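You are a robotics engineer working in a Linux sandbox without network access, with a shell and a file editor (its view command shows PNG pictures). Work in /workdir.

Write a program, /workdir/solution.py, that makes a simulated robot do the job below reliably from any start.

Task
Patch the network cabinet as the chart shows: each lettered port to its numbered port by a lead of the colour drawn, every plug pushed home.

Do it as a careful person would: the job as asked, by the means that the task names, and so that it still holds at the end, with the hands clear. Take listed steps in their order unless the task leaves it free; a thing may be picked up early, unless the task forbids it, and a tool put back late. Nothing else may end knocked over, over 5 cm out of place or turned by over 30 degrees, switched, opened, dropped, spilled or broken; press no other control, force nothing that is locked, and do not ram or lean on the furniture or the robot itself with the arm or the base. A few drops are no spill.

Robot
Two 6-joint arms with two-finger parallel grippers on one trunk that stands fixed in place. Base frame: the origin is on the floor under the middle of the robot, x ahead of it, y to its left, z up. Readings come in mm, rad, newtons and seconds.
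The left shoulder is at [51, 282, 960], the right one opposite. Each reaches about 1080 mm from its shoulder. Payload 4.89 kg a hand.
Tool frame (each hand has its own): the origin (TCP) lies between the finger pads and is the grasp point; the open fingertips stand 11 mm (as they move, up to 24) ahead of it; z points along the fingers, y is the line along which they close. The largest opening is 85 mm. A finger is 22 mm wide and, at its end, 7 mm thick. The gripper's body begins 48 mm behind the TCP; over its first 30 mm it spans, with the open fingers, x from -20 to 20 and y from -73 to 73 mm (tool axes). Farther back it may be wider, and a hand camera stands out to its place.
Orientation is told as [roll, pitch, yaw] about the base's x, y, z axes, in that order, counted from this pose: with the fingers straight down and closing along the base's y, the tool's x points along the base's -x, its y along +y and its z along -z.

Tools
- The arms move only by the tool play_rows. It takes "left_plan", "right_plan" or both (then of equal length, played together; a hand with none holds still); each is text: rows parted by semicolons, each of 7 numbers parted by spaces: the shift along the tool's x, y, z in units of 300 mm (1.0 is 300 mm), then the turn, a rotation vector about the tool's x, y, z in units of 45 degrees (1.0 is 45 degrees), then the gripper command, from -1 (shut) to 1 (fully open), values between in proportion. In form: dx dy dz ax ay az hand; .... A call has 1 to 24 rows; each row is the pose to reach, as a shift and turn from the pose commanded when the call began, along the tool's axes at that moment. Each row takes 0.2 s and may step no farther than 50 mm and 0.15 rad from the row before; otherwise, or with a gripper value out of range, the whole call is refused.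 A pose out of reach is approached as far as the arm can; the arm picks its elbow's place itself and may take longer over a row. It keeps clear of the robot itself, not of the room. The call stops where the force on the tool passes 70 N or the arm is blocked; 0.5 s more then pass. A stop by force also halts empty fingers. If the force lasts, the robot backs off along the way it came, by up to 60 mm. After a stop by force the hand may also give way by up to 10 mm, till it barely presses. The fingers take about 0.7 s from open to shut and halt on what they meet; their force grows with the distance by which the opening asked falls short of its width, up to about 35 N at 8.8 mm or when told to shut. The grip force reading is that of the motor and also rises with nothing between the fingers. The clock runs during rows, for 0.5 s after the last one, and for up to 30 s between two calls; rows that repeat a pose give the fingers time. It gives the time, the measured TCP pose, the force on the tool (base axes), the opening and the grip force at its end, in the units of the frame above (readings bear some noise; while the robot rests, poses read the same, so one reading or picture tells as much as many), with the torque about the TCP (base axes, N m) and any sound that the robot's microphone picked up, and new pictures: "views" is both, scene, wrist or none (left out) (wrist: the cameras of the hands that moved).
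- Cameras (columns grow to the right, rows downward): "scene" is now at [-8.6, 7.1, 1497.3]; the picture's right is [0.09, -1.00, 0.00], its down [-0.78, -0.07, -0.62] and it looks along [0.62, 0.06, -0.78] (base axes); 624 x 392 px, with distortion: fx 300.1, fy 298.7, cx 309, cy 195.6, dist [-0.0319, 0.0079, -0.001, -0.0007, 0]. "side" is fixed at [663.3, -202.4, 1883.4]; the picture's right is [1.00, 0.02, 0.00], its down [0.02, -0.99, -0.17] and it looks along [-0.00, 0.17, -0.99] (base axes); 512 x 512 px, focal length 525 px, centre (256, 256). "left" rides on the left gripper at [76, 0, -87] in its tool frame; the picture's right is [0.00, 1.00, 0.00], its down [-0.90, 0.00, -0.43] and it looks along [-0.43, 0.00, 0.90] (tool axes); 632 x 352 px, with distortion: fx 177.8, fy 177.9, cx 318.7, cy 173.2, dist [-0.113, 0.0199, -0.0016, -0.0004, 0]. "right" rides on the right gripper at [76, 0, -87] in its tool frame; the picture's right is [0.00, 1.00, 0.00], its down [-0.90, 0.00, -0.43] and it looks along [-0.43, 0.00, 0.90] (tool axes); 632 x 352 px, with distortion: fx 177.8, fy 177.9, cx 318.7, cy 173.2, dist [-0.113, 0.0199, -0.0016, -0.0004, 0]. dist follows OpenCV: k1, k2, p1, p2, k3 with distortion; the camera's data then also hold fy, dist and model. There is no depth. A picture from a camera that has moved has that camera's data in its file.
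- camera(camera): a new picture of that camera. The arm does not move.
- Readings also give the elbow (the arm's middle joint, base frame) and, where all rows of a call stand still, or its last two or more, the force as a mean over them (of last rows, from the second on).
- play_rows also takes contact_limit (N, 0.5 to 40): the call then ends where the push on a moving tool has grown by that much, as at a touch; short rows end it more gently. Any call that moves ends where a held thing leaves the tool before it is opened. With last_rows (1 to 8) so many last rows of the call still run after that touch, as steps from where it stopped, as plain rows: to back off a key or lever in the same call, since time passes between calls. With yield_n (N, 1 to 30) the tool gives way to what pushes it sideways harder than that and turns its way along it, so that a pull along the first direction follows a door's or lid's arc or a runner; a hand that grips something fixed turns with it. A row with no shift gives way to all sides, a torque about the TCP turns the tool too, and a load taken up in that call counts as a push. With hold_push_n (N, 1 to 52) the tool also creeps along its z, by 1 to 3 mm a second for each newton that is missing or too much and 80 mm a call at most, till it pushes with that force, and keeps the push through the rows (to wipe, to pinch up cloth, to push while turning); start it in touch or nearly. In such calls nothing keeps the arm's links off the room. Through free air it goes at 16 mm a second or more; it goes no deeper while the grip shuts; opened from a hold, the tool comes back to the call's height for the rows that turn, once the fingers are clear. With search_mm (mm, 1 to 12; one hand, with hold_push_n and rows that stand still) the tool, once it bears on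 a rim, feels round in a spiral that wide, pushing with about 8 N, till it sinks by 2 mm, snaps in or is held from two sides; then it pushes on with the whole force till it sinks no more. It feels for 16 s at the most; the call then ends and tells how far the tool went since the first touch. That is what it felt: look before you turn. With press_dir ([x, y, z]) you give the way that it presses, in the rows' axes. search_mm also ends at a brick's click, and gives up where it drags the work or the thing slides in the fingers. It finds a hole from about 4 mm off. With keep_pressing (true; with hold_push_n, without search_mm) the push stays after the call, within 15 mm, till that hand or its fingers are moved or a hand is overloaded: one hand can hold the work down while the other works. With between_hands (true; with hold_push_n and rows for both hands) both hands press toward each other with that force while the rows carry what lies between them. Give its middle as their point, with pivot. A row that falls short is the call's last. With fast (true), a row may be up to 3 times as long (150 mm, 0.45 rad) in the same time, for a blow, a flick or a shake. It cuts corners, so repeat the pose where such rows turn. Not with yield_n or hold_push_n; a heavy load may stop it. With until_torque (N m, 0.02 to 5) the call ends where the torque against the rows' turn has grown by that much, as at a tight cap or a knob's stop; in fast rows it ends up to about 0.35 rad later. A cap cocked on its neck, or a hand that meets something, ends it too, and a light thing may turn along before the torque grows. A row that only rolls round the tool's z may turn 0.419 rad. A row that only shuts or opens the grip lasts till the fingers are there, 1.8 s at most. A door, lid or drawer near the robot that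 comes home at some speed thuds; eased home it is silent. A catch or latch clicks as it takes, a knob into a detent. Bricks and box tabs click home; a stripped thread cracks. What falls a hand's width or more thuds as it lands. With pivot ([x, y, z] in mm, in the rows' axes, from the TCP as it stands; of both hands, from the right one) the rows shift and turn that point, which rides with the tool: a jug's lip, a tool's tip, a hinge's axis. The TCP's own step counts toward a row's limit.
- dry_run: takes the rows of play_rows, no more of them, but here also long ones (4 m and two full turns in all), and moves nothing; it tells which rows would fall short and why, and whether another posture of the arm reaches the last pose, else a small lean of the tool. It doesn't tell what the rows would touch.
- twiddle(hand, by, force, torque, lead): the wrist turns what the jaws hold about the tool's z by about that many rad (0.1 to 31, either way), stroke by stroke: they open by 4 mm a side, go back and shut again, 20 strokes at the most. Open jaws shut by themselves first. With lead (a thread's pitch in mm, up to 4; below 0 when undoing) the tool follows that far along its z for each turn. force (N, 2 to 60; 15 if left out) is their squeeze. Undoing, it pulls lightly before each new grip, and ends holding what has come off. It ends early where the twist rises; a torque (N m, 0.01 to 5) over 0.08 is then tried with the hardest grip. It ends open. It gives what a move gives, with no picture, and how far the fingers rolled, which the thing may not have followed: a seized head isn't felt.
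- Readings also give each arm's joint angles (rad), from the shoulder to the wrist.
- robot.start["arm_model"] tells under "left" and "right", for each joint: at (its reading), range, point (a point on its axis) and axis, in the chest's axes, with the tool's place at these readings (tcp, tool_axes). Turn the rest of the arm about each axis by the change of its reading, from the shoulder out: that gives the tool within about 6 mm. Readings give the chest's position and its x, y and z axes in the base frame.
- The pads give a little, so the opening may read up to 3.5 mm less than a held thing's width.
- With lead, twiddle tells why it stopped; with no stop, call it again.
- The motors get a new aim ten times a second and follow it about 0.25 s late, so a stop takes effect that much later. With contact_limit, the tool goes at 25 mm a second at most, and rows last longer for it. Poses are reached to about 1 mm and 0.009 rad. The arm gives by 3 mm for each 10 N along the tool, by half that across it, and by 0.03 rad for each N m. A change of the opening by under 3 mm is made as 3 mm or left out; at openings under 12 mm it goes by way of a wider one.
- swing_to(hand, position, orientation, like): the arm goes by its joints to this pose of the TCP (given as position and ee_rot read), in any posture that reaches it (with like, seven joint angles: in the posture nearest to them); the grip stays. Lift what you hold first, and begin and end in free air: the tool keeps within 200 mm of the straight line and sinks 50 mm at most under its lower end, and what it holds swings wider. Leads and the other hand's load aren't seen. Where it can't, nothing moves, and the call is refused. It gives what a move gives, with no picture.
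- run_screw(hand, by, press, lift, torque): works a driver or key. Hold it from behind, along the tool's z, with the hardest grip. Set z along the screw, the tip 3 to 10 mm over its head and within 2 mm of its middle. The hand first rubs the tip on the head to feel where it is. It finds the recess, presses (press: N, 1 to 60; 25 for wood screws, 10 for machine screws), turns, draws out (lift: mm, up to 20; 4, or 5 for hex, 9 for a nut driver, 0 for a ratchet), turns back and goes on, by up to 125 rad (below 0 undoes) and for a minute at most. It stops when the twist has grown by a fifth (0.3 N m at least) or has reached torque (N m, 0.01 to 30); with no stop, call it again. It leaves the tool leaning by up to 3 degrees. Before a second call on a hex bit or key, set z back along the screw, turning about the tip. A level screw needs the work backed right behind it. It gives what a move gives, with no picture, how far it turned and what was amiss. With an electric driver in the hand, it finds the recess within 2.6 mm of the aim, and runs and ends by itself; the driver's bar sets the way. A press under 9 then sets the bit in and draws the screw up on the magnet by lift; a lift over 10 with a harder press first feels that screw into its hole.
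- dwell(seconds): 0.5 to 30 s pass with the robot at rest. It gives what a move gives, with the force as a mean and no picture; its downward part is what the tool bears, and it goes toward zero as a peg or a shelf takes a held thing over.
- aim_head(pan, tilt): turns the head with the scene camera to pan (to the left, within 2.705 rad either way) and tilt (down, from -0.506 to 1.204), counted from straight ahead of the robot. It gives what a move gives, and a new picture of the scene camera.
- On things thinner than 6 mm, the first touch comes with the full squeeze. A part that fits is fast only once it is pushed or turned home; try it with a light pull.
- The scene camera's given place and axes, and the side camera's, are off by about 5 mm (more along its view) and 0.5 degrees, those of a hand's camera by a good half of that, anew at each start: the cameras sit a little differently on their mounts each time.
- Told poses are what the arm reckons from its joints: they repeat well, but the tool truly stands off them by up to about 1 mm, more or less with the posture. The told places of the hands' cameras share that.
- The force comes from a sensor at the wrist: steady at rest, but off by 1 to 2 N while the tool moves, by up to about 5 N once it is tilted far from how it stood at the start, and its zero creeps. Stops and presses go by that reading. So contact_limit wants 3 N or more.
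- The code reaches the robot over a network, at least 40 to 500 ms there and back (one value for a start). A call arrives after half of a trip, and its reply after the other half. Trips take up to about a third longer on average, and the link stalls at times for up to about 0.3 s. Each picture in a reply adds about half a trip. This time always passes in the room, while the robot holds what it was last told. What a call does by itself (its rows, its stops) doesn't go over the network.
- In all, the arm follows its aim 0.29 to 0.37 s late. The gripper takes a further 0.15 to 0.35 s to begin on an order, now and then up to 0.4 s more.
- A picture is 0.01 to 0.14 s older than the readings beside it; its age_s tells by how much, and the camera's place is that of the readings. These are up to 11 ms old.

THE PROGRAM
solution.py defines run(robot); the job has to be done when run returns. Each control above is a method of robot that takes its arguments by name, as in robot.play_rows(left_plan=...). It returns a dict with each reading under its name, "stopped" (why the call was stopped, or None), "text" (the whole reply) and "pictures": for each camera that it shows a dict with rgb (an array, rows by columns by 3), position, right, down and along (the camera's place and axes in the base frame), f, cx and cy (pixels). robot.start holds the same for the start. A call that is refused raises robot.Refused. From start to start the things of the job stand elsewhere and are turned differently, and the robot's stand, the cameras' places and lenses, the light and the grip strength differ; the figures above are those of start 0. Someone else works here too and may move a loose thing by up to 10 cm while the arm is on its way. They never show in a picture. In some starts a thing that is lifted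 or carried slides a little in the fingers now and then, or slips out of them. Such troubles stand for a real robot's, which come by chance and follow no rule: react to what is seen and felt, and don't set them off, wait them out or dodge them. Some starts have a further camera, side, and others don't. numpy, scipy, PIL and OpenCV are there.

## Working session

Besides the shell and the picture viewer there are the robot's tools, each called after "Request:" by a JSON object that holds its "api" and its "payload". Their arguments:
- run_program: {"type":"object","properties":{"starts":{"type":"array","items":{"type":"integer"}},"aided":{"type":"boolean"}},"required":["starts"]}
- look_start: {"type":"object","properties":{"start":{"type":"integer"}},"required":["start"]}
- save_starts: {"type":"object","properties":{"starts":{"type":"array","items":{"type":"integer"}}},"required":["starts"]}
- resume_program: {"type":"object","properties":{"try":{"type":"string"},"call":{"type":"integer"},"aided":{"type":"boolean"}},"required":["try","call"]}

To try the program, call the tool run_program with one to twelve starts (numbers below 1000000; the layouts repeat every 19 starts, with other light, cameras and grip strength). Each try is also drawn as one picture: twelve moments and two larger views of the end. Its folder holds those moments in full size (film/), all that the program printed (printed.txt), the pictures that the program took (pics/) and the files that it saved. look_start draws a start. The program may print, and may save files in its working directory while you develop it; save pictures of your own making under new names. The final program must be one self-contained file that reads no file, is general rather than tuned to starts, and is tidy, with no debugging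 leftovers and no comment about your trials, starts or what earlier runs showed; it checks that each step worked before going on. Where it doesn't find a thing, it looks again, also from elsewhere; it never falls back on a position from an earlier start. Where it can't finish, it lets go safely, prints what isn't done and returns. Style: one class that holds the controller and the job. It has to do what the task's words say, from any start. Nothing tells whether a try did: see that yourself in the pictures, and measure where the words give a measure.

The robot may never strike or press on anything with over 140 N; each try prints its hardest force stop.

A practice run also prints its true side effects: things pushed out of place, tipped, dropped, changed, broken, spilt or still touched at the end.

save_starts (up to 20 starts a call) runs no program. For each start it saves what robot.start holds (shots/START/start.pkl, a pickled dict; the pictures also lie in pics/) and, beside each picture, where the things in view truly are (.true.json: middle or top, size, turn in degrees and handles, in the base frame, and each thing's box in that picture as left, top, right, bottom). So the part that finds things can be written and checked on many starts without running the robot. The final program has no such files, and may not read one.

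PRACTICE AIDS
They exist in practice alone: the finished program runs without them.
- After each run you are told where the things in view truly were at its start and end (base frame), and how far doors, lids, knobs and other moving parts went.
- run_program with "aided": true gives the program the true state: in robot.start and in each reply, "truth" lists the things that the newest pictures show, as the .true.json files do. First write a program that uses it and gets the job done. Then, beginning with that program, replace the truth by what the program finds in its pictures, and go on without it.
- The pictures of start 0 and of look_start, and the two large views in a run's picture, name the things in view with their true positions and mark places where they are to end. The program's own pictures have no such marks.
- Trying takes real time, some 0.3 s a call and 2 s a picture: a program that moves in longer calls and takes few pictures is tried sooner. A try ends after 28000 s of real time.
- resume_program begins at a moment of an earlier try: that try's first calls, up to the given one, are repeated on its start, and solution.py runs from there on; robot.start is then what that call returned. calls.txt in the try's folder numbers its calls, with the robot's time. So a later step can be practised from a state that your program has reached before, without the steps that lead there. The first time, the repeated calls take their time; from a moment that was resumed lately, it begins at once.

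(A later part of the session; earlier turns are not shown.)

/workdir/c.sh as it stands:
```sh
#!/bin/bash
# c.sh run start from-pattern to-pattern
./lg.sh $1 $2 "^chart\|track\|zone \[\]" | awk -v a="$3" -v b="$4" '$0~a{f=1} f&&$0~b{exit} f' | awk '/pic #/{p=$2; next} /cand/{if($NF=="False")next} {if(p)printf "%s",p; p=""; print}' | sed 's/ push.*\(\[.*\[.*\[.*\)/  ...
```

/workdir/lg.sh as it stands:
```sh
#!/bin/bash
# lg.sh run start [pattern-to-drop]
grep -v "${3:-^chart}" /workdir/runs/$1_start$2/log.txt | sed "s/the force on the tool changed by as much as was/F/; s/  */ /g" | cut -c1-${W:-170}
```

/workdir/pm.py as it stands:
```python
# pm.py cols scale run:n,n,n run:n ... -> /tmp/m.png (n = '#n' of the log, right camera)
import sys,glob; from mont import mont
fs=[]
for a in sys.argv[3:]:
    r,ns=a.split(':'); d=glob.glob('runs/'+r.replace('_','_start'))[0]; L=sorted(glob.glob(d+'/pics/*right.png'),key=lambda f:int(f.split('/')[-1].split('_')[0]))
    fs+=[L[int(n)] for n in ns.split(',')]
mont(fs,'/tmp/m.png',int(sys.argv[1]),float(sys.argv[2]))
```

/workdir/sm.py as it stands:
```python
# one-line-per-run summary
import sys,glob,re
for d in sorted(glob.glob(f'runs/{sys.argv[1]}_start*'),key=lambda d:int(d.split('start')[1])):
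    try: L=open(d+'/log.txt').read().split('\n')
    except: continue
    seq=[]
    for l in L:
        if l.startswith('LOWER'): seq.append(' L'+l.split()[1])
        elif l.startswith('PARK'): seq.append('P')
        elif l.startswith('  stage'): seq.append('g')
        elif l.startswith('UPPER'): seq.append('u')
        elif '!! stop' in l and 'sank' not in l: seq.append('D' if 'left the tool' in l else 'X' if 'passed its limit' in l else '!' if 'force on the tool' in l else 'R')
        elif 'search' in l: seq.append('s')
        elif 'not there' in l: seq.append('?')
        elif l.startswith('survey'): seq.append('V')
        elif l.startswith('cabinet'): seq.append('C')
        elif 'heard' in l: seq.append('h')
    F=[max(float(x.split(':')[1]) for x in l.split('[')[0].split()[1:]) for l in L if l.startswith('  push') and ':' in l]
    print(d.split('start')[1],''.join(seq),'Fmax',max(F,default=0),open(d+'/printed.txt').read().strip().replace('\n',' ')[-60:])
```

Request:
{"api": "run_program", "payload": {"starts": [117,118,122,124,125,128,129,132,133,115,130,123]}}

```text
start 117: the program ran to its end; ended at 1504 s after 650 calls; force stops 0; side effects: none; picture: runs/022_start117/film.png
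truly, at the start (base frame, mm): blue patch lead middle [448.0, -50.0, 745.0]; blue plug middle [549.0, -45.0, 748.0], turned -75.0 degrees; blue plug middle [537.0, -2.0, 748.0], turned -75.0 degrees; yellow patch lead middle [898.0, -28.0, 745.0]; yellow plug middle [800.0, -52.0, 748.0], turned 91.0 degrees; yellow plug middle [799.0, -8.0, 748.0], turned 91.0 degrees; blue patch lead middle [281.0, 9.0, 745.0]; blue plug middle [381.0, -10.0, 748.0], turned -88.0 degrees; blue plug middle [379.0, 34.0, 748.0], turned -88.0 degrees; green patch lead middle [977.0, -23.0, 746.0]; green plug middle [876.0, -27.0, 748.0], turned 79.0 degrees; green plug middle [883.0, 17.0, 748.0], turned 80.0 degrees; red patch lead middle [336.0, 89.0, 745.0]; red plug middle [435.0, 67.0, 748.0], turned -90.0 degrees; red plug middle [435.0, 111.0, 748.0], turned -90.0 degrees; yellow patch lead middle [964.0, 70.0, 745.0]
truly, at the end (base frame, mm): blue patch lead middle [638.0, 21.0, 791.0]; blue plug middle [606.0, 135.0, 832.0], turned 13.0 degrees; blue plug middle [588.0, 67.0, 777.0], turned 12.0 degrees; yellow patch lead middle [544.0, 17.0, 791.0]; yellow plug middle [575.0, 130.0, 832.0], turned 8.0 degrees; yellow plug middle [559.0, 61.0, 777.0], turned 12.0 degrees; blue patch lead middle [614.0, 19.0, 803.0]; blue plug middle [547.0, 125.0, 832.0], turned 12.0 degrees; blue plug middle [616.0, 71.0, 777.0], turned 8.0 degrees; green patch lead middle [701.0, 43.0, 790.0]; green plug middle [675.0, 83.0, 777.0], turned 8.0 degrees; green plug middle [635.0, 142.0, 832.0], turned 13.0 degrees; red patch lead middle [779.0, 49.0, 785.0]; red plug middle [753.0, 163.0, 832.0], turned 10.0 degrees; red plug middle [735.0, 93.0, 777.0], turned 8.0 degrees; yellow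 patch lead middle [760.0, 47.0, 791.0]
16 1504.1

start 118: the program ran to its end; ended at 1663 s after 712 calls; force stops 0; side effects: none; picture: runs/022_start118/film.png
truly, at the start (base frame, mm): blue patch lead middle [341.0, -160.0, 745.0]; blue plug middle [442.0, -162.0, 748.0], turned -79.0 degrees; blue plug middle [434.0, -119.0, 748.0], turned -79.0 degrees; yellow patch lead middle [922.0, -77.0, 750.0]; yellow plug middle [843.0, -137.0, 748.0], turned 115.0 degrees; yellow plug middle [824.0, -97.0, 748.0], turned 115.0 degrees; blue patch lead middle [444.0, -130.0, 750.0]; blue plug middle [544.0, -130.0, 748.0], turned -78.0 degrees; blue plug middle [535.0, -87.0, 748.0], turned -78.0 degrees; green patch lead middle [1003.0, -68.0, 745.0]; green plug middle [904.0, -45.0, 748.0], turned 64.0 degrees; green plug middle [924.0, -5.0, 748.0], turned 64.0 degrees; red patch lead middle [313.0, -15.0, 745.0]; red plug middle [414.0, -15.0, 748.0], turned -77.0 degrees; red plug middle [405.0, 28.0, 748.0], turned -77.0 degrees; yellow patch lead middle [947.0, 36.0, 745.0]
truly, at the end (base frame, mm): blue patch lead middle [609.0, -102.0, 796.0]; blue plug middle [541.0, 4.0, 832.0], turned 15.0 degrees; blue plug middle [613.0, -46.0, 777.0], turned 11.0 degrees; yellow patch lead middle [549.0, -107.0, 793.0]; yellow plug middle [569.0, 10.0, 832.0], turned 11.0 degrees; yellow plug middle [556.0, -60.0, 777.0], turned 15.0 degrees; blue patch lead middle [632.0, -99.0, 792.0]; blue plug middle [600.0, 17.0, 832.0], turned 15.0 degrees; blue plug middle [585.0, -54.0, 777.0], turned 14.0 degrees; green patch lead middle [690.0, -81.0, 792.0]; green plug middle [672.0, -33.0, 777.0], turned 11.0 degrees; green plug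 middle [629.0, 24.0, 832.0], turned 15.0 degrees; red patch lead middle [694.0, -77.0, 786.0]; red plug middle [657.0, 30.0, 832.0], turned 12.0 degrees; red plug middle [644.0, -40.0, 777.0], turned 14.0 degrees; yellow patch lead middle [774.0, -51.0, 794.0]
16 1663.3

start 122: the program ran to its end; ended at 1533 s after 624 calls; force stops 0; side effects: none; picture: runs/022_start122/film.png
truly, at the start (base frame, mm): blue patch lead middle [388.0, -153.0, 745.0]; blue plug middle [484.0, -122.0, 748.0], turned -59.0 degrees; blue plug middle [462.0, -84.0, 748.0], turned -59.0 degrees; yellow patch lead middle [993.0, -138.0, 744.0]; yellow plug middle [898.0, -104.0, 748.0], turned 58.0 degrees; yellow plug middle [922.0, -67.0, 748.0], turned 58.0 degrees; blue patch lead middle [288.0, -63.0, 745.0]; blue plug middle [390.0, -57.0, 748.0], turned -75.0 degrees; blue plug middle [376.0, -16.0, 748.0], turned -75.0 degrees; green patch lead middle [812.0, -61.0, 745.0]; green plug middle [724.0, -111.0, 748.0], turned 107.0 degrees; green plug middle [711.0, -69.0, 748.0], turned 107.0 degrees; red patch lead middle [423.0, -37.0, 745.0]; red plug middle [522.0, -18.0, 748.0], turned -66.0 degrees; red plug middle [504.0, 23.0, 748.0], turned -66.0 degrees; yellow patch lead middle [914.0, 8.0, 745.0]
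truly, at the end (base frame, mm): blue patch lead middle [545.0, 18.0, 777.0]; blue plug middle [569.0, 58.0, 777.0], turned 6.0 degrees; blue plug middle [504.0, 119.0, 832.0], turned 6.0 degrees; yellow patch lead middle [712.0, 18.0, 797.0]; yellow plug middle [718.0, 68.0, 777.0], turned 4.0 degrees; yellow plug middle [654.0, 129.0, 832.0], turned 4.0 degrees; blue patch lead middle [526.0, 6.0, 801.0]; blue plug middle [539.0, 56.0, 777.0], turned 6.0 degrees; blue plug middle [563.0, 122.0, 832.0], turned 2.0 degrees; green patch lead middle [648.0, 19.0, 791.0]; green plug middle [627.0, 62.0, 777.0], turned 2.0 degrees; green plug middle [594.0, 125.0, 832.0], turned 6.0 degrees; red patch lead middle [636.0, 11.0, 783.0]; red plug middle [623.0, 127.0, 832.0], turned 3.0 degrees; red plug middle [598.0, 60.0, 777.0], turned 4.0 degrees; yellow patch lead middle [490.0, 8.0, 799.0]
16 1532.5

start 124: the program ran to its end; ended at 1650 s after 606 calls; force stops 0; side effects: none; picture: runs/022_start124/film.png
truly, at the start (base frame, mm): blue patch lead middle [311.0, 77.0, 745.0]; blue plug middle [360.0, -12.0, 748.0], turned -140.0 degrees; blue plug middle [392.0, 17.0, 748.0], turned -136.0 degrees; yellow patch lead middle [774.0, -304.0, 745.0]; yellow plug middle [679.0, -284.0, 748.0], turned 73.0 degrees; yellow plug middle [692.0, -242.0, 748.0], turned 73.0 degrees; blue patch lead middle [375.0, 108.0, 745.0]; blue plug middle [440.0, 27.0, 748.0], turned -130.0 degrees; blue plug middle [463.0, 65.0, 748.0], turned -129.0 degrees; green patch lead middle [888.0, -314.0, 745.0]; green plug middle [794.0, -276.0, 748.0], turned 55.0 degrees; green plug middle [819.0, -240.0, 748.0], turned 55.0 degrees; red patch lead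 middle [420.0, 181.0, 745.0]; red plug middle [486.0, 105.0, 748.0], turned -126.0 degrees; red plug middle [513.0, 140.0, 748.0], turned -126.0 degrees; yellow patch lead middle [941.0, -256.0, 745.0]
truly, at the end (base frame, mm): blue patch lead middle [580.0, -122.0, 804.0]; blue plug middle [596.0, 3.0, 832.0], turned -18.0 degrees; blue plug middle [629.0, -78.0, 777.0], turned -22.0 degrees; yellow patch lead middle [583.0, -122.0, 800.0]; yellow plug middle [574.0, -57.0, 777.0], turned -19.0 degrees; yellow plug middle [624.0, -6.0, 832.0], turned -17.0 degrees; blue patch lead middle [620.0, -130.0, 792.0]; blue plug middle [652.0, -16.0, 832.0], turned -18.0 degrees; blue plug middle [602.0, -67.0, 777.0], turned -21.0 degrees; green patch lead middle [684.0, -147.0, 795.0]; green plug middle [686.0, -97.0, 777.0], turned -21.0 degrees; green plug middle [681.0, -26.0, 832.0], turned -18.0 degrees; red patch lead middle [675.0, -149.0, 790.0]; red plug middle [708.0, -36.0, 832.0], turned -20.0 degrees; red plug middle [658.0, -87.0, 777.0], turned -20.0 degrees; yellow patch lead middle [756.0, -167.0, 791.0]
16 1650.2

start 125: the program ran to its end; ended at 1395 s after 575 calls; force stops 0; side effects: none; picture: runs/022_start125/film.png
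truly, at the start (base frame, mm): blue patch lead middle [389.0, -125.0, 745.0]; blue plug middle [484.0, -156.0, 748.0], turned -99.0 degrees; blue plug middle [491.0, -112.0, 748.0], turned -99.0 degrees; yellow patch lead middle [916.0, -192.0, 745.0]; yellow plug middle [816.0, -193.0, 748.0], turned 78.0 degrees; yellow plug middle [825.0, -150.0, 748.0], turned 78.0 degrees; blue patch lead middle [272.0, -51.0, 745.0]; blue plug middle [366.0, -90.0, 748.0], turned -99.0 degrees; blue plug middle [373.0, -46.0, 748.0], turned -99.0 degrees; green patch lead middle [944.0, -100.0, 745.0]; green plug middle [844.0, -117.0, 748.0], turned 87.0 degrees; green plug middle [846.0, -73.0, 748.0], turned 87.0 degrees; red patch lead middle [288.0, 13.0, 745.0]; red plug middle [386.0, -13.0, 748.0], turned -92.0 degrees; red plug middle [387.0, 31.0, 748.0], turned -92.0 degrees; yellow patch lead middle [982.0, -24.0, 745.0]
truly, at the end (base frame, mm): blue patch lead middle [573.0, -126.0, 775.0]; blue plug middle [595.0, -18.0, 832.0], turned -10.0 degrees; blue plug middle [555.0, -77.0, 777.0], turned -11.0 degrees; yellow patch lead middle [509.0, -124.0, 812.0]; yellow plug middle [565.0, -14.0, 832.0], turned -11.0 degrees; yellow plug middle [527.0, -74.0, 777.0], turned -6.0 degrees; blue patch lead middle [540.0, -130.0, 814.0]; blue plug middle [536.0, -9.0, 832.0], turned -9.0 degrees; blue plug middle [586.0, -82.0, 777.0], turned -9.0 degrees; green patch lead middle [643.0, -144.0, 794.0]; green plug middle [644.0, -91.0, 777.0], turned -11.0 degrees; green plug middle [626.0, -23.0, 832.0], turned -6.0 degrees; red patch lead middle [649.0, -142.0, 787.0]; red plug middle [654.0, -28.0, 832.0], turned -11.0 degrees; red plug middle [616.0, -87.0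, 777.0], turned -7.0 degrees; yellow patch lead middle [710.0, -155.0, 796.0]
16 1394.8

start 128: the program ran to its end; ended at 1253 s after 567 calls; force stops 0; side effects: none; picture: runs/022_start128/film.png
truly, at the start (base frame, mm): blue patch lead middle [467.0, -89.0, 745.0]; blue plug middle [558.0, -132.0, 748.0], turned -102.0 degrees; blue plug middle [568.0, -89.0, 748.0], turned -102.0 degrees; yellow patch lead middle [783.0, -310.0, 745.0]; yellow plug middle [711.0, -245.0, 748.0], turned 45.0 degrees; yellow plug middle [743.0, -214.0, 748.0], turned 45.0 degrees; blue patch lead middle [445.0, 78.0, 745.0]; blue plug middle [519.0, 8.0, 748.0], turned -120.0 degrees; blue plug middle [541.0, 46.0, 748.0], turned -120.0 degrees; green patch lead middle [913.0, -302.0, 745.0]; green plug middle [813.0, -285.0, 748.0], turned 68.0 degrees; green plug middle [830.0, -244.0, 748.0], turned 68.0 degrees; red patch lead middle [491.0, 172.0, 745.0]; red plug middle [548.0, 88.0, 748.0], turned -133.0 degrees; red plug middle [578.0, 120.0, 748.0], turned -133.0 degrees; yellow patch lead middle [994.0, -281.0, 745.0]
truly, at the end (base frame, mm): blue patch lead middle [621.0, -108.0, 792.0]; blue plug middle [696.0, -16.0, 832.0], turned -42.0 degrees; blue plug middle [630.0, -41.0, 777.0], turned -43.0 degrees; yellow patch lead middle [561.0, -31.0, 815.0]; yellow plug middle [674.0, 6.0, 832.0], turned -46.0 degrees; yellow plug middle [608.0, -20.0, 777.0], turned -42.0 degrees; blue patch lead middle [605.0, -90.0, 805.0]; blue plug middle [654.0, 26.0, 832.0], turned -42.0 degrees; blue plug middle [650.0, -61.0, 777.0], turned -46.0 degrees; green patch lead middle [670.0, -148.0, 794.0]; green plug middle [693.0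, -104.0, 777.0], turned -46.0 degrees; green plug middle [718.0, -36.0, 832.0], turned -43.0 degrees; red patch lead middle [661.0, -145.0, 789.0]; red plug middle [739.0, -56.0, 832.0], turned -46.0 degrees; red plug middle [672.0, -83.0, 777.0], turned -46.0 degrees; yellow patch lead middle [717.0, -195.0, 791.0]
16 1253.0

start 129: the program ran to its end; ended at 1546 s after 649 calls; force stops 0; side effects: none; picture: runs/022_start129/film.png
truly, at the start (base frame, mm): blue patch lead middle [451.0, -152.0, 745.0]; blue plug middle [552.0, -160.0, 748.0], turned -82.0 degrees; blue plug middle [545.0, -117.0, 748.0], turned -82.0 degrees; yellow patch lead middle [970.0, -168.0, 745.0]; yellow plug middle [869.0, -170.0, 748.0], turned 79.0 degrees; yellow plug middle [878.0, -127.0, 748.0], turned 79.0 degrees; blue patch lead middle [313.0, -113.0, 745.0]; blue plug middle [414.0, -119.0, 748.0], turned -82.0 degrees; blue plug middle [407.0, -75.0, 748.0], turned -80.0 degrees; green patch lead middle [799.0, -10.0, 745.0]; green plug middle [738.0, -91.0, 748.0], turned 131.0 degrees; green plug middle [709.0, -58.0, 748.0], turned 131.0 degrees; red patch lead middle [327.0, -39.0, 745.0]; red plug middle [429.0, -31.0, 748.0], turned -72.0 degrees; red plug middle [414.0, 11.0, 748.0], turned -73.0 degrees; yellow patch lead middle [982.0, 33.0, 745.0]
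truly, at the end (base frame, mm): blue patch lead middle [539.0, -48.0, 808.0]; blue plug middle [552.0, 4.0, 777.0], turned -4.0 degrees; blue plug middle [589.0, 64.0, 832.0], turned -4.0 degrees; yellow patch lead middle [686.0, -66.0, 800.0]; yellow plug middle [730.0, -15.0, 777.0], turned -8.0 degrees; yellow plug middle [678.0, 55.0, 832.0], turned -4.0 degrees; blue patch lead middle [550.0, -36.0, 777.0]; blue plug middle [582.0, 1.0, 777.0], turned -5.0 degrees; blue plug middle [528.0, 72.0, 832.0], turned -8.0 degrees; green patch lead middle [656.0, -47.0, 790.0]; green plug middle [640.0, -6.0, 777.0], turned -8.0 degrees; green plug middle [619.0, 61.0, 832.0], turned -4.0 degrees; red patch lead middle [731.0, -68.0, 787.0]; red plug middle [738.0, 48.0, 832.0], turned -5.0 degrees; red plug middle [700.0, -12.0, 777.0], turned -8.0 degrees; yellow patch lead middle [498.0, -30.0, 789.0]
16 1545.5

start 132: the program ran to its end; ended at 1595 s after 648 calls; force stops 0; side effects: none; picture: runs/022_start132/film.png
truly, at the start (base frame, mm): blue patch lead middle [425.0, -123.0, 745.0]; blue plug middle [507.0, -146.0, 748.0], turned -118.0 degrees; blue plug middle [528.0, -107.0, 748.0], turned -118.0 degrees; yellow patch lead middle [865.0, -70.0, 745.0]; yellow plug middle [768.0, -97.0, 748.0], turned 93.0 degrees; yellow plug middle [766.0, -53.0, 748.0], turned 93.0 degrees; blue patch lead middle [304.0, -76.0, 745.0]; blue plug middle [402.0, -103.0, 748.0], turned -93.0 degrees; blue plug middle [404.0, -59.0, 748.0], turned -93.0 degrees; green patch lead middle [950.0, -97.0, 746.0]; green plug middle [851.0, -119.0, 748.0], turned 90.0 degrees; green plug middle [852.0, -75.0, 748.0], turned 90.0 degrees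; red patch lead middle [330.0, 1.0, 745.0]; red plug middle [429.0, -12.0, 748.0], turned -85.0 degrees; red plug middle [426.0, 31.0, 748.0], turned -85.0 degrees; yellow patch lead middle [950.0, -14.0, 745.0]
truly, at the end (base frame, mm): blue patch lead middle [608.0, 3.0, 783.0]; blue plug middle [592.0, 88.0, 832.0], turned -7.0 degrees; blue plug middle [557.0, 26.0, 777.0], turned -6.0 degrees; yellow patch lead middle [555.0, -29.0, 791.0]; yellow plug middle [527.0, 29.0, 777.0], turned -6.0 degrees; yellow plug middle [563.0, 91.0, 832.0], turned -3.0 degrees; blue patch lead middle [575.0, -27.0, 806.0]; blue plug middle [533.0, 94.0, 832.0], turned -3.0 degrees; blue plug middle [586.0, 24.0, 777.0], turned -7.0 degrees; green patch lead middle [651.0, -32.0, 791.0]; green plug middle [646.0, 19.0, 777.0], turned -7.0 degrees; green plug middle [623.0, 86.0, 832.0], turned -3.0 degrees; red patch lead middle [654.0, -32.0, 790.0]; red plug middle [652.0, 84.0, 832.0], turned -6.0 degrees; red plug middle [617.0, 21.0, 777.0], turned -4.0 degrees; yellow patch lead middle [712.0, -42.0, 799.0]
16 1594.7

start 133: the program ran to its end; ended at 1792 s after 663 calls; force stops 0; side effects: none; picture: runs/022_start133/film.png
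truly, at the start (base frame, mm): blue patch lead middle [450.0, 0.0, 746.0]; blue plug middle [546.0, -24.0, 748.0], turned -97.0 degrees; blue plug middle [552.0, 20.0, 748.0], turned -97.0 degrees; yellow patch lead middle [1001.0, -170.0, 745.0]; yellow plug middle [901.0, -179.0, 748.0], turned 83.0 degrees; yellow plug middle [906.0, -135.0, 748.0], turned 83.0 degrees; blue patch lead middle [433.0, -63.0, 745.0]; blue plug middle [528.0, -100.0, 748.0], turned -98.0 degrees; blue plug middle [534.0, -56.0, 748.0], turned -98.0 degrees; green patch lead middle [942.0, -58.0, 745.0]; green plug middle [842.0, -78.0, 748.0], turned 89.0 degrees; green plug middle [843.0, -34.0, 748.0], turned 89.0 degrees; red patch lead middle [366.0, 14.0, 745.0]; red plug middle [463.0, -11.0, 748.0], turned -92.0 degrees; red plug middle [465.0, 33.0, 748.0], turned -92.0 degrees; yellow patch lead middle [844.0, -40.0, 746.0]
truly, at the end (base frame, mm): blue patch lead middle [615.0, -9.0, 783.0]; blue plug middle [642.0, 42.0, 777.0], turned -1.0 degrees; blue plug middle [582.0, 108.0, 832.0], turned -2.0 degrees; yellow patch lead middle [559.0, 3.0, 794.0]; yellow plug middle [612.0, 107.0, 832.0], turned 0.0 degrees; yellow plug middle [582.0, 43.0, 777.0], turned 0.0 degrees; blue patch lead middle [596.0, -3.0, 794.0]; blue plug middle [612.0, 43.0, 777.0], turned 1.0 degrees; blue plug middle [643.0, 107.0, 832.0], turned 2.0 degrees; green patch lead middle [712.0, 0.0, 791.0]; green plug middle [762.0, 107.0, 832.0], turned -3.0 degrees; green plug middle [732.0, 42.0, 777.0], turned 2.0 degrees; red patch lead middle [747.0, -6.0, 794.0]; red plug middle [762.0, 42.0, 777.0], turned 2.0 degrees; red plug middle [791.0, 106.0, 832.0], turned -3.0 degrees;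 yellow patch lead middle [784.0, -7.0, 794.0]
16 1791.9

start 115: the program ran to its end; ended at 1520 s after 636 calls; force stops 0; side effects: none; picture: runs/022_start115/film.png
truly, at the start (base frame, mm): blue patch lead middle [394.0, -149.0, 745.0]; blue plug middle [493.0, -128.0, 748.0], turned -65.0 degrees; blue plug middle [474.0, -88.0, 748.0], turned -65.0 degrees; yellow patch lead middle [854.0, -40.0, 751.0]; yellow plug middle [766.0, -86.0, 748.0], turned 105.0 degrees; yellow plug middle [755.0, -44.0, 748.0], turned 105.0 degrees; blue patch lead middle [447.0, -73.0, 752.0]; blue plug middle [542.0, -47.0, 748.0], turned -64.0 degrees; blue plug middle [522.0, -8.0, 748.0], turned -64.0 degrees; green patch lead middle [942.0, -60.0, 745.0]; green plug middle [841.0, -60.0, 748.0], turned 77.0 degrees; green plug middle [850.0, -17.0, 748.0], turned 77.0 degrees; red patch lead middle [344.0, -1.0, 745.0]; red plug middle [441.0, -29.0, 748.0], turned -93.0 degrees; red plug middle [444.0, 15.0, 748.0], turned -93.0 degrees; yellow patch lead middle [970.0, 54.0, 745.0]
truly, at the end (base frame, mm): blue patch lead middle [602.0, -14.0, 777.0]; blue plug middle [623.0, 29.0, 777.0], turned 9.0 degrees; blue plug middle [554.0, 86.0, 832.0], turned 6.0 degrees; yellow patch lead middle [753.0, 7.0, 777.0]; yellow plug middle [704.0, 104.0, 832.0], turned 10.0 degrees; yellow plug middle [772.0, 49.0, 777.0], turned 9.0 degrees; blue patch lead middle [591.0, -23.0, 790.0]; blue plug middle [594.0, 25.0, 777.0], turned 10.0 degrees; blue plug middle [615.0, 94.0, 832.0], turned 9.0 degrees; green patch lead middle [698.0, -5.0, 791.0]; green plug middle [733.0, 108.0, 832.0], turned 5.0 degrees; green plug middle [713.0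, 41.0, 777.0], turned 10.0 degrees; red patch lead middle [744.0, -10.0, 814.0]; red plug middle [742.0, 45.0, 777.0], turned 9.0 degrees; red plug middle [762.0, 112.0, 832.0], turned 5.0 degrees; yellow patch lead middle [549.0, -20.0, 789.0]
16 1519.5

start 130: the program ran to its end; ended at 1476 s after 616 calls; force stops 0; side effects: none; picture: runs/022_start130/film.png
truly, at the start (base frame, mm): blue patch lead middle [320.0, -117.0, 745.0]; blue plug middle [419.0, -141.0, 748.0], turned -91.0 degrees; blue plug middle [419.0, -97.0, 748.0], turned -91.0 degrees; yellow patch lead middle [996.0, -188.0, 745.0]; yellow plug middle [895.0, -188.0, 748.0], turned 78.0 degrees; yellow plug middle [905.0, -145.0, 748.0], turned 78.0 degrees; blue patch lead middle [440.0, -72.0, 745.0]; blue plug middle [543.0, -90.0, 748.0], turned -72.0 degrees; blue plug middle [530.0, -48.0, 748.0], turned -72.0 degrees; green patch lead middle [873.0, -118.0, 745.0]; green plug middle [768.0, -120.0, 748.0], turned 58.0 degrees; green plug middle [792.0, -83.0, 748.0], turned 58.0 degrees; red patch lead middle [327.0, 80.0, 746.0]; red plug middle [404.0, 23.0, 748.0], turned -112.0 degrees; red plug middle [428.0, 54.0, 748.0], turned -111.0 degrees; yellow patch lead middle [976.0, -19.0, 745.0]
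truly, at the end (base frame, mm): blue patch lead middle [572.0, -58.0, 799.0]; blue plug middle [556.0, 66.0, 832.0], turned -8.0 degrees; blue plug middle [603.0, -9.0, 777.0], turned -12.0 degrees; yellow patch lead middle [730.0, -84.0, 796.0]; yellow plug middle [751.0, -35.0, 777.0], turned -11.0 degrees; yellow plug middle [703.0, 40.0, 832.0], turned -11.0 degrees; blue patch lead middle [589.0, -66.0, 792.0]; blue plug middle [615.0, 54.0, 832.0], turned -8.0 degrees; blue plug middle [574.0, -4.0, 777.0], turned -8.0 degrees; green patch lead middle [696.0, -3.0, 850.0]; green plug middle [663.0, -20.0, 778.0], turned -8.0 degrees; green plug middle [644.0, 49.0, 832.0], turned -10.0 degrees; red patch lead middle [655.0, -68.0, 777.0]; red plug middle [674.0, 44.0, 832.0], turned -11.0 degrees; red plug middle [632.0, -15.0, 777.0], turned -12.0 degrees; yellow patch lead middle [516.0, -38.0, 800.0]
16 1475.5

start 123: the program ran to its end; ended at 2344 s after 849 calls; force stops 0; side effects: none; picture: runs/022_start123/film.png
truly, at the start (base frame, mm): blue patch lead middle [468.0, -98.0, 745.0]; blue plug middle [560.0, -80.0, 748.0], turned -78.0 degrees; blue plug middle [551.0, -37.0, 748.0], turned -78.0 degrees; yellow patch lead middle [953.0, 3.0, 746.0]; yellow plug middle [866.0, -61.0, 748.0], turned 116.0 degrees; yellow plug middle [861.0, -13.0, 748.0], turned 119.0 degrees; blue patch lead middle [385.0, -41.0, 745.0]; blue plug middle [485.0, -53.0, 748.0], turned -84.0 degrees; blue plug middle [481.0, -9.0, 748.0], turned -84.0 degrees; green patch lead middle [980.0, 70.0, 745.0]; green plug middle [895.0, 27.0, 748.0], turned 98.0 degrees; green plug middle [874.0, 64.0, 748.0], turned 105.0 degrees;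 red patch lead middle [308.0, 16.0, 745.0]; red plug middle [408.0, 30.0, 748.0], turned -69.0 degrees; red plug middle [392.0, 72.0, 748.0], turned -69.0 degrees; yellow patch lead middle [965.0, 131.0, 745.0]
truly, at the end (base frame, mm): blue patch lead middle [671.0, 35.0, 777.0]; blue plug middle [609.0, 102.0, 832.0], turned 15.0 degrees; blue plug middle [595.0, 33.0, 777.0], turned 16.0 degrees; yellow patch lead middle [555.0, -18.0, 785.0]; yellow plug middle [579.0, 95.0, 832.0], turned 12.0 degrees; yellow plug middle [566.0, 25.0, 777.0], turned 14.0 degrees; blue patch lead middle [588.0, -13.0, 775.0]; blue plug middle [624.0, 39.0, 777.0], turned 15.0 degrees; blue plug middle [550.0, 89.0, 832.0], turned 15.0 degrees; green patch lead middle [749.0, 35.0, 787.0]; green plug middle [725.0, 131.0, 832.0], turned -164.0 degrees; green plug middle [711.0, 61.0, 777.0], turned -165.0 degrees; red patch lead middle [681.0, 4.0, 776.0]; red plug middle [666.0, 117.0, 832.0], turned 12.0 degrees; red plug middle [652.0, 47.0, 777.0], turned 12.0 degrees; yellow patch lead middle [773.0, 28.0, 788.0]
solution.py:679: RuntimeWarning: invalid value encountered in divide
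  return (points[i], cabinet[1] @ outward[i] / np.linalg.norm(outward[i])) if max(abs(outward[i])) < 35 else None
16 2344.3
```

```bash
cd /workdir; python3 sm.py 022
```

```text
115 CV L7g L7u L6!u L5u L4u L3Pgg! L3u L2u L1u L0g L0u Fmax 20.0 16 1519.5
117 CV L1u L2u L0hu L3Pgg! L3u L4u L5u!u L6Pgu L7Cu Fmax 24.0 16 1504.1
118 CV L1g L1g! L1u L2u L0u L3u L4su L5u L6Pgg! L6u L7su Fmax 24.0 16 1663.3
122 CV L3hu L4g L4u L2Pg!u L1!u L0u L5u L6!g! L6u L7Cu Fmax 20.0 16 1532.5
123 CV L1u L2!g!!! L2g L2g L2g L2!su L3u L0hu L4g! L4g! L4g L4u L5g L5su L6Pg!g! L6u L7u Fmax 24.0 utward[i])) if max(abs(outward[i])) < 35 else None 16 2344.3
124 CV L0u L1u L2u L3u L4u L5g L5Pgu L6u L7u Fmax 22.0 16 1650.2
125 CV L1u L2u L3u L4u L0u L5u L6g L6u L7u Fmax 21.0 16 1394.8
128 CV L1u L2u L0u L3u L4u L5u L6g! L6u L7u Fmax 21.0 16 1253.0
129 CV L4!g L4us L5u L6u L7u L3Pgg! L3u L2u L1u L0g L0u Fmax 24.0 16 1545.5
130 CV L1u L2u! L3u L4u L5g L5!u! L0u L6g! L6u L7u!!!! Fmax 22.0 16 1475.5
132 CV L0u L1u L2uDu L3u L4u L5u L6Pgg L6u L7u Fmax 27.0 16 1594.7
133 CV L7u L6!g L6u L5u L4u L3Pgg L3u L2!g L2u L1u L0u Fmax 21.0 16 1791.9
```

View /workdir/runs/022_start123/film.png

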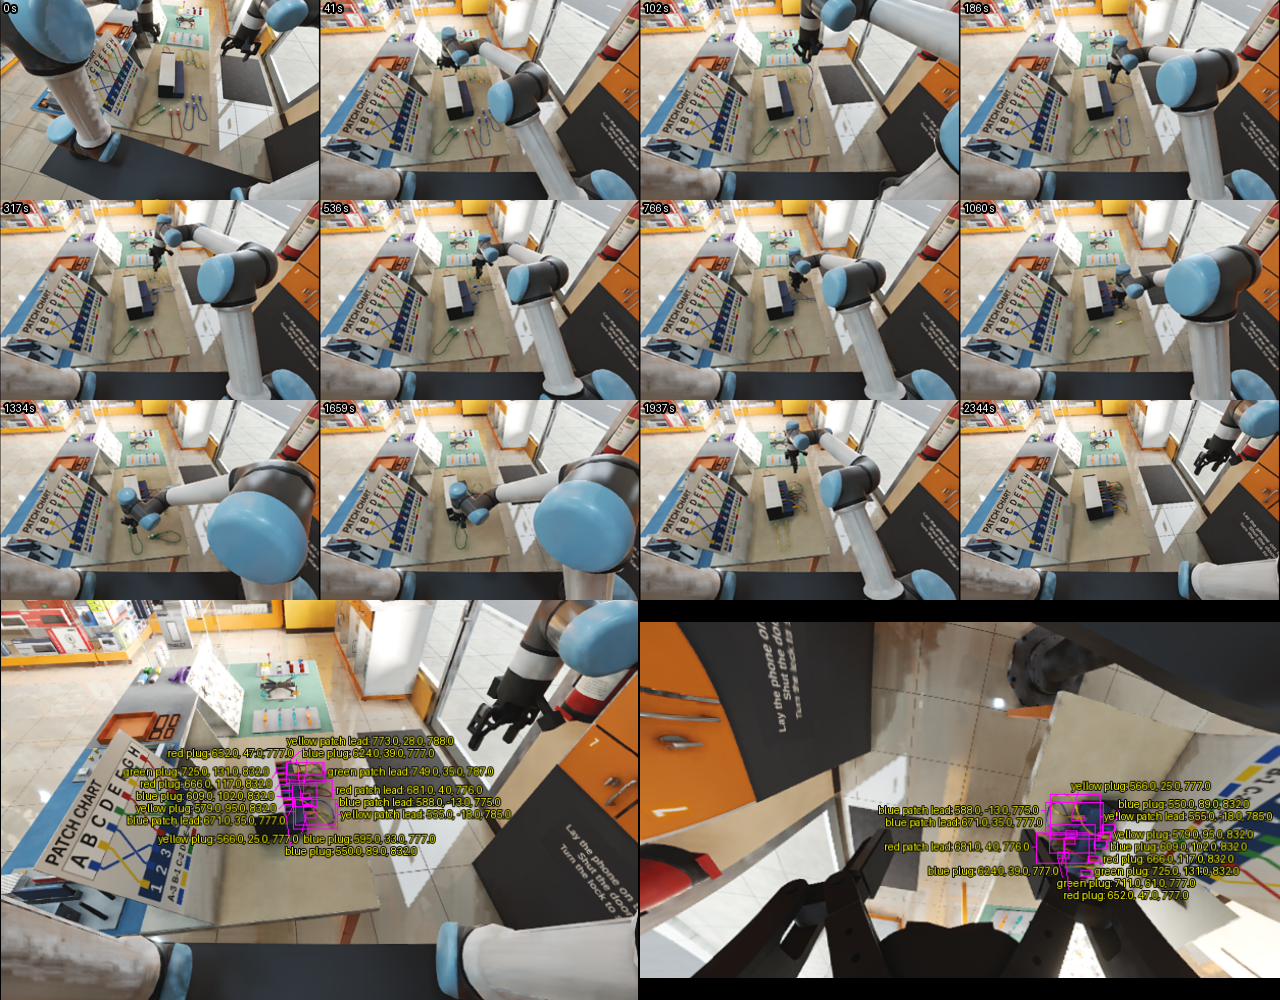

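```bash
cd /workdir && ./c.sh 022 123 'LOWER 2' 'LOWER 3' | cut -c1-220 | head -90
```

```text
LOWER 2 blue -1 219.5;#23 cand [-68 202] 0.99 side 1 (True, 0, 0.02) True; cand [-23 197] 0.99 side -1 (True, 0, 0.03) True;#25 fit [-23.2 197.3 6.8] [0 -1.72] roll -0.04; grip 14.1 along -4 skew 0 [-4.1 0 20.8] 0.15 Tru
LOWER 2 blue -1 321.5;#29 cand [-43 -86] 1 side 1 (True, 0, 0) True; cand [-46 -46] 0.93 side -1 (True, 0, 0.22) True;#31 fit [-44.8 -45.2 8.2] [0.17 -0.01] roll -0.06; grip 3.2 along -46 skew 0 [-45.2 0 23.9] 0.14 False
#32LOWER 2 blue -1 398.8;#34 zone [(2, -9, -37)];#35 cand [-80 -29] 0.99 side 1 (True, 0, 0) True; cand [-67 -102] 0.97 side -1 (True, 0, 0) True;#36 cand [-77 -28] 0.99 side -1 (True, 0, 0.01) True; cand [-66 -103] 0.99
LOWER 2 blue -1 522.6;#43 cand [-76 -49] 1 side -1 (True, 0, 0.02) True; cand [-66 -119] 0.99 side 1 (True, 0, 0) True;#45 fit [-78.7 -48 11.1] [0.11 -0.01] roll -0; grip 14.1 along -4 skew 0 [-3.6 0 19.4] 0.15 True shor
LOWER 2 blue -1 640.9;#50 crossed 61 -3; crossed -42 -3; cand [-67 -98] 1 side 1 (True, 0, 0.02) True; cand [-45 -39] 0.94 side -1 (True, 0, 0.3) True;#52 fit [-45.3 -38.4 6.9] [0.07 0.53] roll 0.05; !! stop F at [-51 -4
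UPPER 8 749.5;#54 mates [([-68, -63], -0.94, 0.84, -3.8, 8)];#56 fit [-68.4 -65 9.6] [0.21 -0.96] roll 0.02; grip 14.1 along -4 skew 0 [-3.9 0 21.3] 0.14 True short 0.6 crowd 0.07;#57 inhand [0.86 0.64] tilt -0.014 0.65;
```

```bash
cd /workdir && ./c.sh 022 123 'LOWER 4' 'LOWER 7' | cut -c1-220 | head -150
```

```text
LOWER 4 green -1 1145.5;#80 crossed -50 -4; crossed 40 -4; cand [-37 -168] 0.77 side -1 (True, 0, 0.07) True; cand [-66 -210] 0.52 side 1 (True, 0, 0.02) True;#82 fit [-34.2 -167.2 5.7] [0 -0.34] roll 0.01; grip 14.1 alo
LOWER 4 green -1 1269.1;#87 cand [132 253] 0.64 side 1 (True, 0, 0.07) True; cand [29 298] 0.45 side 1 (True, 0, 0.33) True;#89 fit [132.4 249.7 5.6] [-0.01 -2.36] roll -0.06; grip 14.1 along -4 skew 0 [-4.1 0 21.4] 0.15
LOWER 4 green -1 1348.3;#93 cand [167 222] 0.52 side -1 (True, 0, 0.53) True; cand [152 228] 0.39 side 1 (True, 0, 0.29) True;#95 fit [171.2 221.8 5 ] [-0.01 -1.68] roll -0.02; grip 3.2 along -46 skew 0 [-45.6 0 26.7] 0.
#96LOWER 4 green -1 1434.4;#99 cand [-85 -119] 0.69 side 1 (True, 0, 0) True; cand [-86 -88] 0.53 side -1 (True, 0, 0.04) True;#101 fit [-81.3 -86 5.6] [-0 0.01] roll 0.03; grip 14.1 along -4 skew 0 [-3.7 0 20.9] 0.15 Tr
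UPPER 11 1533.8;#103 mates [([-46, -138], -0.59, 0.74, -2.6, 9)];#105 fit [-43.4 -139.7 6.5] [0.06 -0.5 ] roll -0.03; grip 14.1 along -4 skew 0 [-3.6 0 20.6] 0.15 True short -0.3 crowd 0;#106 inhand [0.89 0.48] tilt -0.0
LOWER 5 green -1 1594;#109 cand [26 294] 0.73 side 1 (True, 0, 0.18) True;#111 fit [23.9 294.6 15.1] [-0.12 0.1 ] roll 0.21; grip 14.1 along -4 skew 0 [-3.4 0 21.9] 0.13 True short -0.3 crowd 0.06; stage 1 [85 210] -1.6;
LOWER 5 green -1 1674.5;#115 cand [113 189] 0.84 side -1 (True, 0.03, 0.06) True; cand [60 215] 0.5 side 1 (True, 0, 0) True;#117 fit [113.9 187.3 5.9] [-0.01 -1.77] roll -0; grip 14.1 along -4 skew 0 [-3.5 0 22.1] 0.22 
UPPER 14 1789.8;#119 mates [([-78, -140], -0.24, 0.72, -2.3, 8)];#121 fit [-74.7 -140 6 ] [-0 -0.22] roll 0.01; grip 14.1 along -4 skew 0 [-3.8 0 20.9] 0.14 True short -0.1 crowd 0;#122 inhand [1.23 0.79] tilt 0.004 0.73
LOWER 6 red -1 1848.6;#124 zone [(3, -14, -211)];#125 cand [29 -216] 0.96 side 1 (False, 1.19, 0.06) True; cand [-13 -210] 0.81 side -1 (False, 0.86, 0) True;
PARK yellow [100 210 0] 1859.4;#127 fit [-12 -209.7 5.3] [-0.02 1.46] roll -0.04; grip 14.1 along -4 skew 0 [-4.5 -0 20.6] -0.23 False short -0.3 crowd 0; stage -1 [100 210] -1.6;#128 mate 8 -38; !! stop F at [127 212 49
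LOWER 6 red -1 2024.2;#137 cand [-31 233] 0.91 side 1 (True, 0, 0.01) True; cand [25 242] 0.8 side -1 (True, 0, 0.03) True;#139 fit [25 241 7.3] [0.06 -1.65] roll -0.02; grip 14.1 along -4 skew 0 [-3.6 0 20.6] 0.15 True 
UPPER 15 2121.6;#141 mates [([-52, -193], -0.59, 0.84, -13.7, 17)];#143 fit [-51.8 -192.9 5.4] [-0.01 -0.51] roll 0; grip 14.1 along -4 skew 0 [-3.6 0 21 ] 0.15 True short 0 crowd 0;#144 inhand [0.06 0.77] tilt -0.017 0.
```

```bash
cd /workdir && ./c.sh 022 123 'LOWER 4' 'LOWER 6' | fold -w 250; echo; ./c.sh 022 123 'LOWER 2' 'UPPER 8' | fold -w 250
```

```text
LOWER 4 green -1 1145.5;#80 crossed -50 -4; crossed 40 -4; cand [-37 -168] 0.77 side -1 (True, 0, 0.07) True; cand [-66 -210] 0.52 side 1 (True, 0, 0.02) True;#82 fit [-34.2 -167.2 5.7] [0 -0.34] roll 0.01; grip 14.1 along -4 skew 0 [-3.9 0 21 ] 0.15
 True short 0.2 crowd 0.03;#83 inhand [0.11 0.67] tilt -0.009 0.38; stage -1 [25 270] 0;#84 !! stop F at [19 297 38];
LOWER 4 green -1 1269.1;#87 cand [132 253] 0.64 side 1 (True, 0, 0.07) True; cand [29 298] 0.45 side 1 (True, 0, 0.33) True;#89 fit [132.4 249.7 5.6] [-0.01 -2.36] roll -0.06; grip 14.1 along -4 skew 0 [-4.1 0 21.4] 0.15 True short 0.6 crowd 0; stage
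 1 [130 225] -1.6;#90 mate -78 -84; !! stop F at [157 232 38];
LOWER 4 green -1 1348.3;#93 cand [167 222] 0.52 side -1 (True, 0, 0.53) True; cand [152 228] 0.39 side 1 (True, 0, 0.29) True;#95 fit [171.2 221.8 5 ] [-0.01 -1.68] roll -0.02; grip 3.2 along -46 skew 0 [-45.6 0 26.7] 0.15 False short 0.5 crowd 0; st
age -1 [-80 -135] 0;
#96LOWER 4 green -1 1434.4;#99 cand [-85 -119] 0.69 side 1 (True, 0, 0) True; cand [-86 -88] 0.53 side -1 (True, 0, 0.04) True;#101 fit [-81.3 -86 5.6] [-0 0.01] roll 0.03; grip 14.1 along -4 skew 0 [-3.7 0 20.9] 0.15 True short 0 crowd 0;#102 inhand
 [0.52 0.88] tilt -0.035 0.39; push [13.2 -0.1 -0.1] [-18 -0 0] [0.04 0 ] True;
UPPER 11 1533.8;#103 mates [([-46, -138], -0.59, 0.74, -2.6, 9)];#105 fit [-43.4 -139.7 6.5] [0.06 -0.5 ] roll -0.03; grip 14.1 along -4 skew 0 [-3.6 0 20.6] 0.15 True short -0.3 crowd 0;#106 inhand [0.89 0.48] tilt -0.067 0.39; push [13.1 -0.5 0.6] 
[-8 1 0] [0.07 0 ] True;
LOWER 5 green -1 1594;#109 cand [26 294] 0.73 side 1 (True, 0, 0.18) True;#111 fit [23.9 294.6 15.1] [-0.12 0.1 ] roll 0.21; grip 14.1 along -4 skew 0 [-3.4 0 21.9] 0.13 True short -0.3 crowd 0.06; stage 1 [85 210] -1.6;#112 mate 20 31;
LOWER 5 green -1 1674.5;#115 cand [113 189] 0.84 side -1 (True, 0.03, 0.06) True; cand [60 215] 0.5 side 1 (True, 0, 0) True;#117 fit [113.9 187.3 5.9] [-0.01 -1.77] roll -0; grip 14.1 along -4 skew 0 [-3.5 0 22.1] 0.22 True short 0.1 crowd 0;#118 in
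hand [0.58 0.62] tilt -0.012 0.4; landed -79 95 -0.07 0.68 0.02; push [-0.4 -3.2 1.7] [-11 -4 2] [0 0] False; !! stop it sank and bears again, or is held from two sid at [-25 -45 57]; search [7.4 -0.2 -0 ] None; push [12.5 -0.3 0.2] [-15 -1 -0] [-0.0
1 -0.01] True;
UPPER 14 1789.8;#119 mates [([-78, -140], -0.24, 0.72, -2.3, 8)];#121 fit [-74.7 -140 6 ] [-0 -0.22] roll 0.01; grip 14.1 along -4 skew 0 [-3.8 0 20.9] 0.14 True short -0.1 crowd 0;#122 inhand [1.23 0.79] tilt 0.004 0.73; push [12.9 -0.2 -0.2] [-9 0 
-0] [0.03 0 ] True;


LOWER 2 blue -1 219.5;#23 cand [-68 202] 0.99 side 1 (True, 0, 0.02) True; cand [-23 197] 0.99 side -1 (True, 0, 0.03) True;#25 fit [-23.2 197.3 6.8] [0 -1.72] roll -0.04; grip 14.1 along -4 skew 0 [-4.1 0 20.8] 0.15 True short -0.1 crowd 0;#26 inhan
d [1.02 0.42] tilt -0.013 0.26; landed -51 122 -0.59 0.93 0.22; landed -5 111 -2.51 0.62 False; !! stop F at [-61 -56 74]; stage -1 [-35 210] -1.6; !! stop F at [-60 -55 133]; snag; !! stop F at [-58 -62 49]; !! stop F at [-56 -59 40];
LOWER 2 blue -1 321.5;#29 cand [-43 -86] 1 side 1 (True, 0, 0) True; cand [-46 -46] 0.93 side -1 (True, 0, 0.22) True;#31 fit [-44.8 -45.2 8.2] [0.17 -0.01] roll -0.06; grip 3.2 along -46 skew 0 [-45.2 0 23.9] 0.14 False short -0.2 crowd 0; stage -1 
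[-80 -75] 0;
#32LOWER 2 blue -1 398.8;#34 zone [(2, -9, -37)];#35 cand [-80 -29] 0.99 side 1 (True, 0, 0) True; cand [-67 -102] 0.97 side -1 (True, 0, 0) True;#36 cand [-77 -28] 0.99 side -1 (True, 0, 0.01) True; cand [-66 -103] 0.99 side 1 (True, 0, 0) True;#38 
fit [-79.7 -28.3 13 ] [0.12 -0.01] roll 0.1; grip 14.1 along -4 skew 0 [-3.4 0 19.8] 0.16 True short -0.3 crowd 0;#39 inhand [-0.21 0.66] tilt 0.015 0.29; landed -39 135 -0.41 0.94 0.29; stage -1 [-80 -75] 0;#40 mate 17 -45;
LOWER 2 blue -1 522.6;#43 cand [-76 -49] 1 side -1 (True, 0, 0.02) True; cand [-66 -119] 0.99 side 1 (True, 0, 0) True;#45 fit [-78.7 -48 11.1] [0.11 -0.01] roll -0; grip 14.1 along -4 skew 0 [-3.6 0 19.4] 0.15 True short -0.2 crowd 0;#46 inhand [0.5
5 0.56] tilt -0.019 0.28; landed -33 85 -0.07 0.98 0.3; stage -1 [-80 -75] 0;#47 mate 36 38;
LOWER 2 blue -1 640.9;#50 crossed 61 -3; crossed -42 -3; cand [-67 -98] 1 side 1 (True, 0, 0.02) True; cand [-45 -39] 0.94 side -1 (True, 0, 0.3) True;#52 fit [-45.3 -38.4 6.9] [0.07 0.53] roll 0.05; !! stop F at [-51 -42 29]; grip 14.4 along -4 skew
 0 [-4 0 24.1] 0.15 True short 2.9 crowd 0.18;#53 inhand [1.78 0.7 ] tilt -0.045 0.25; landed -73 116 -0.76 0.68 0.03; push [1.7 -0.6 -0.7] [-13 3 1] [0 0] False; !! stop it sank and bears again, or is held from two sid at [-25 46 59]; search [6.4 -0
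.4 -0.5] None; push [11.6 -0.4 -1 ] [-10 -2 -2] [0.02 -0.02] True;
```

```bash
cd /workdir && python3 pm.py 3 1 022_123:80,82,83,87,89,93,95,96,109,111,115,117
```

```text
(no output)
```

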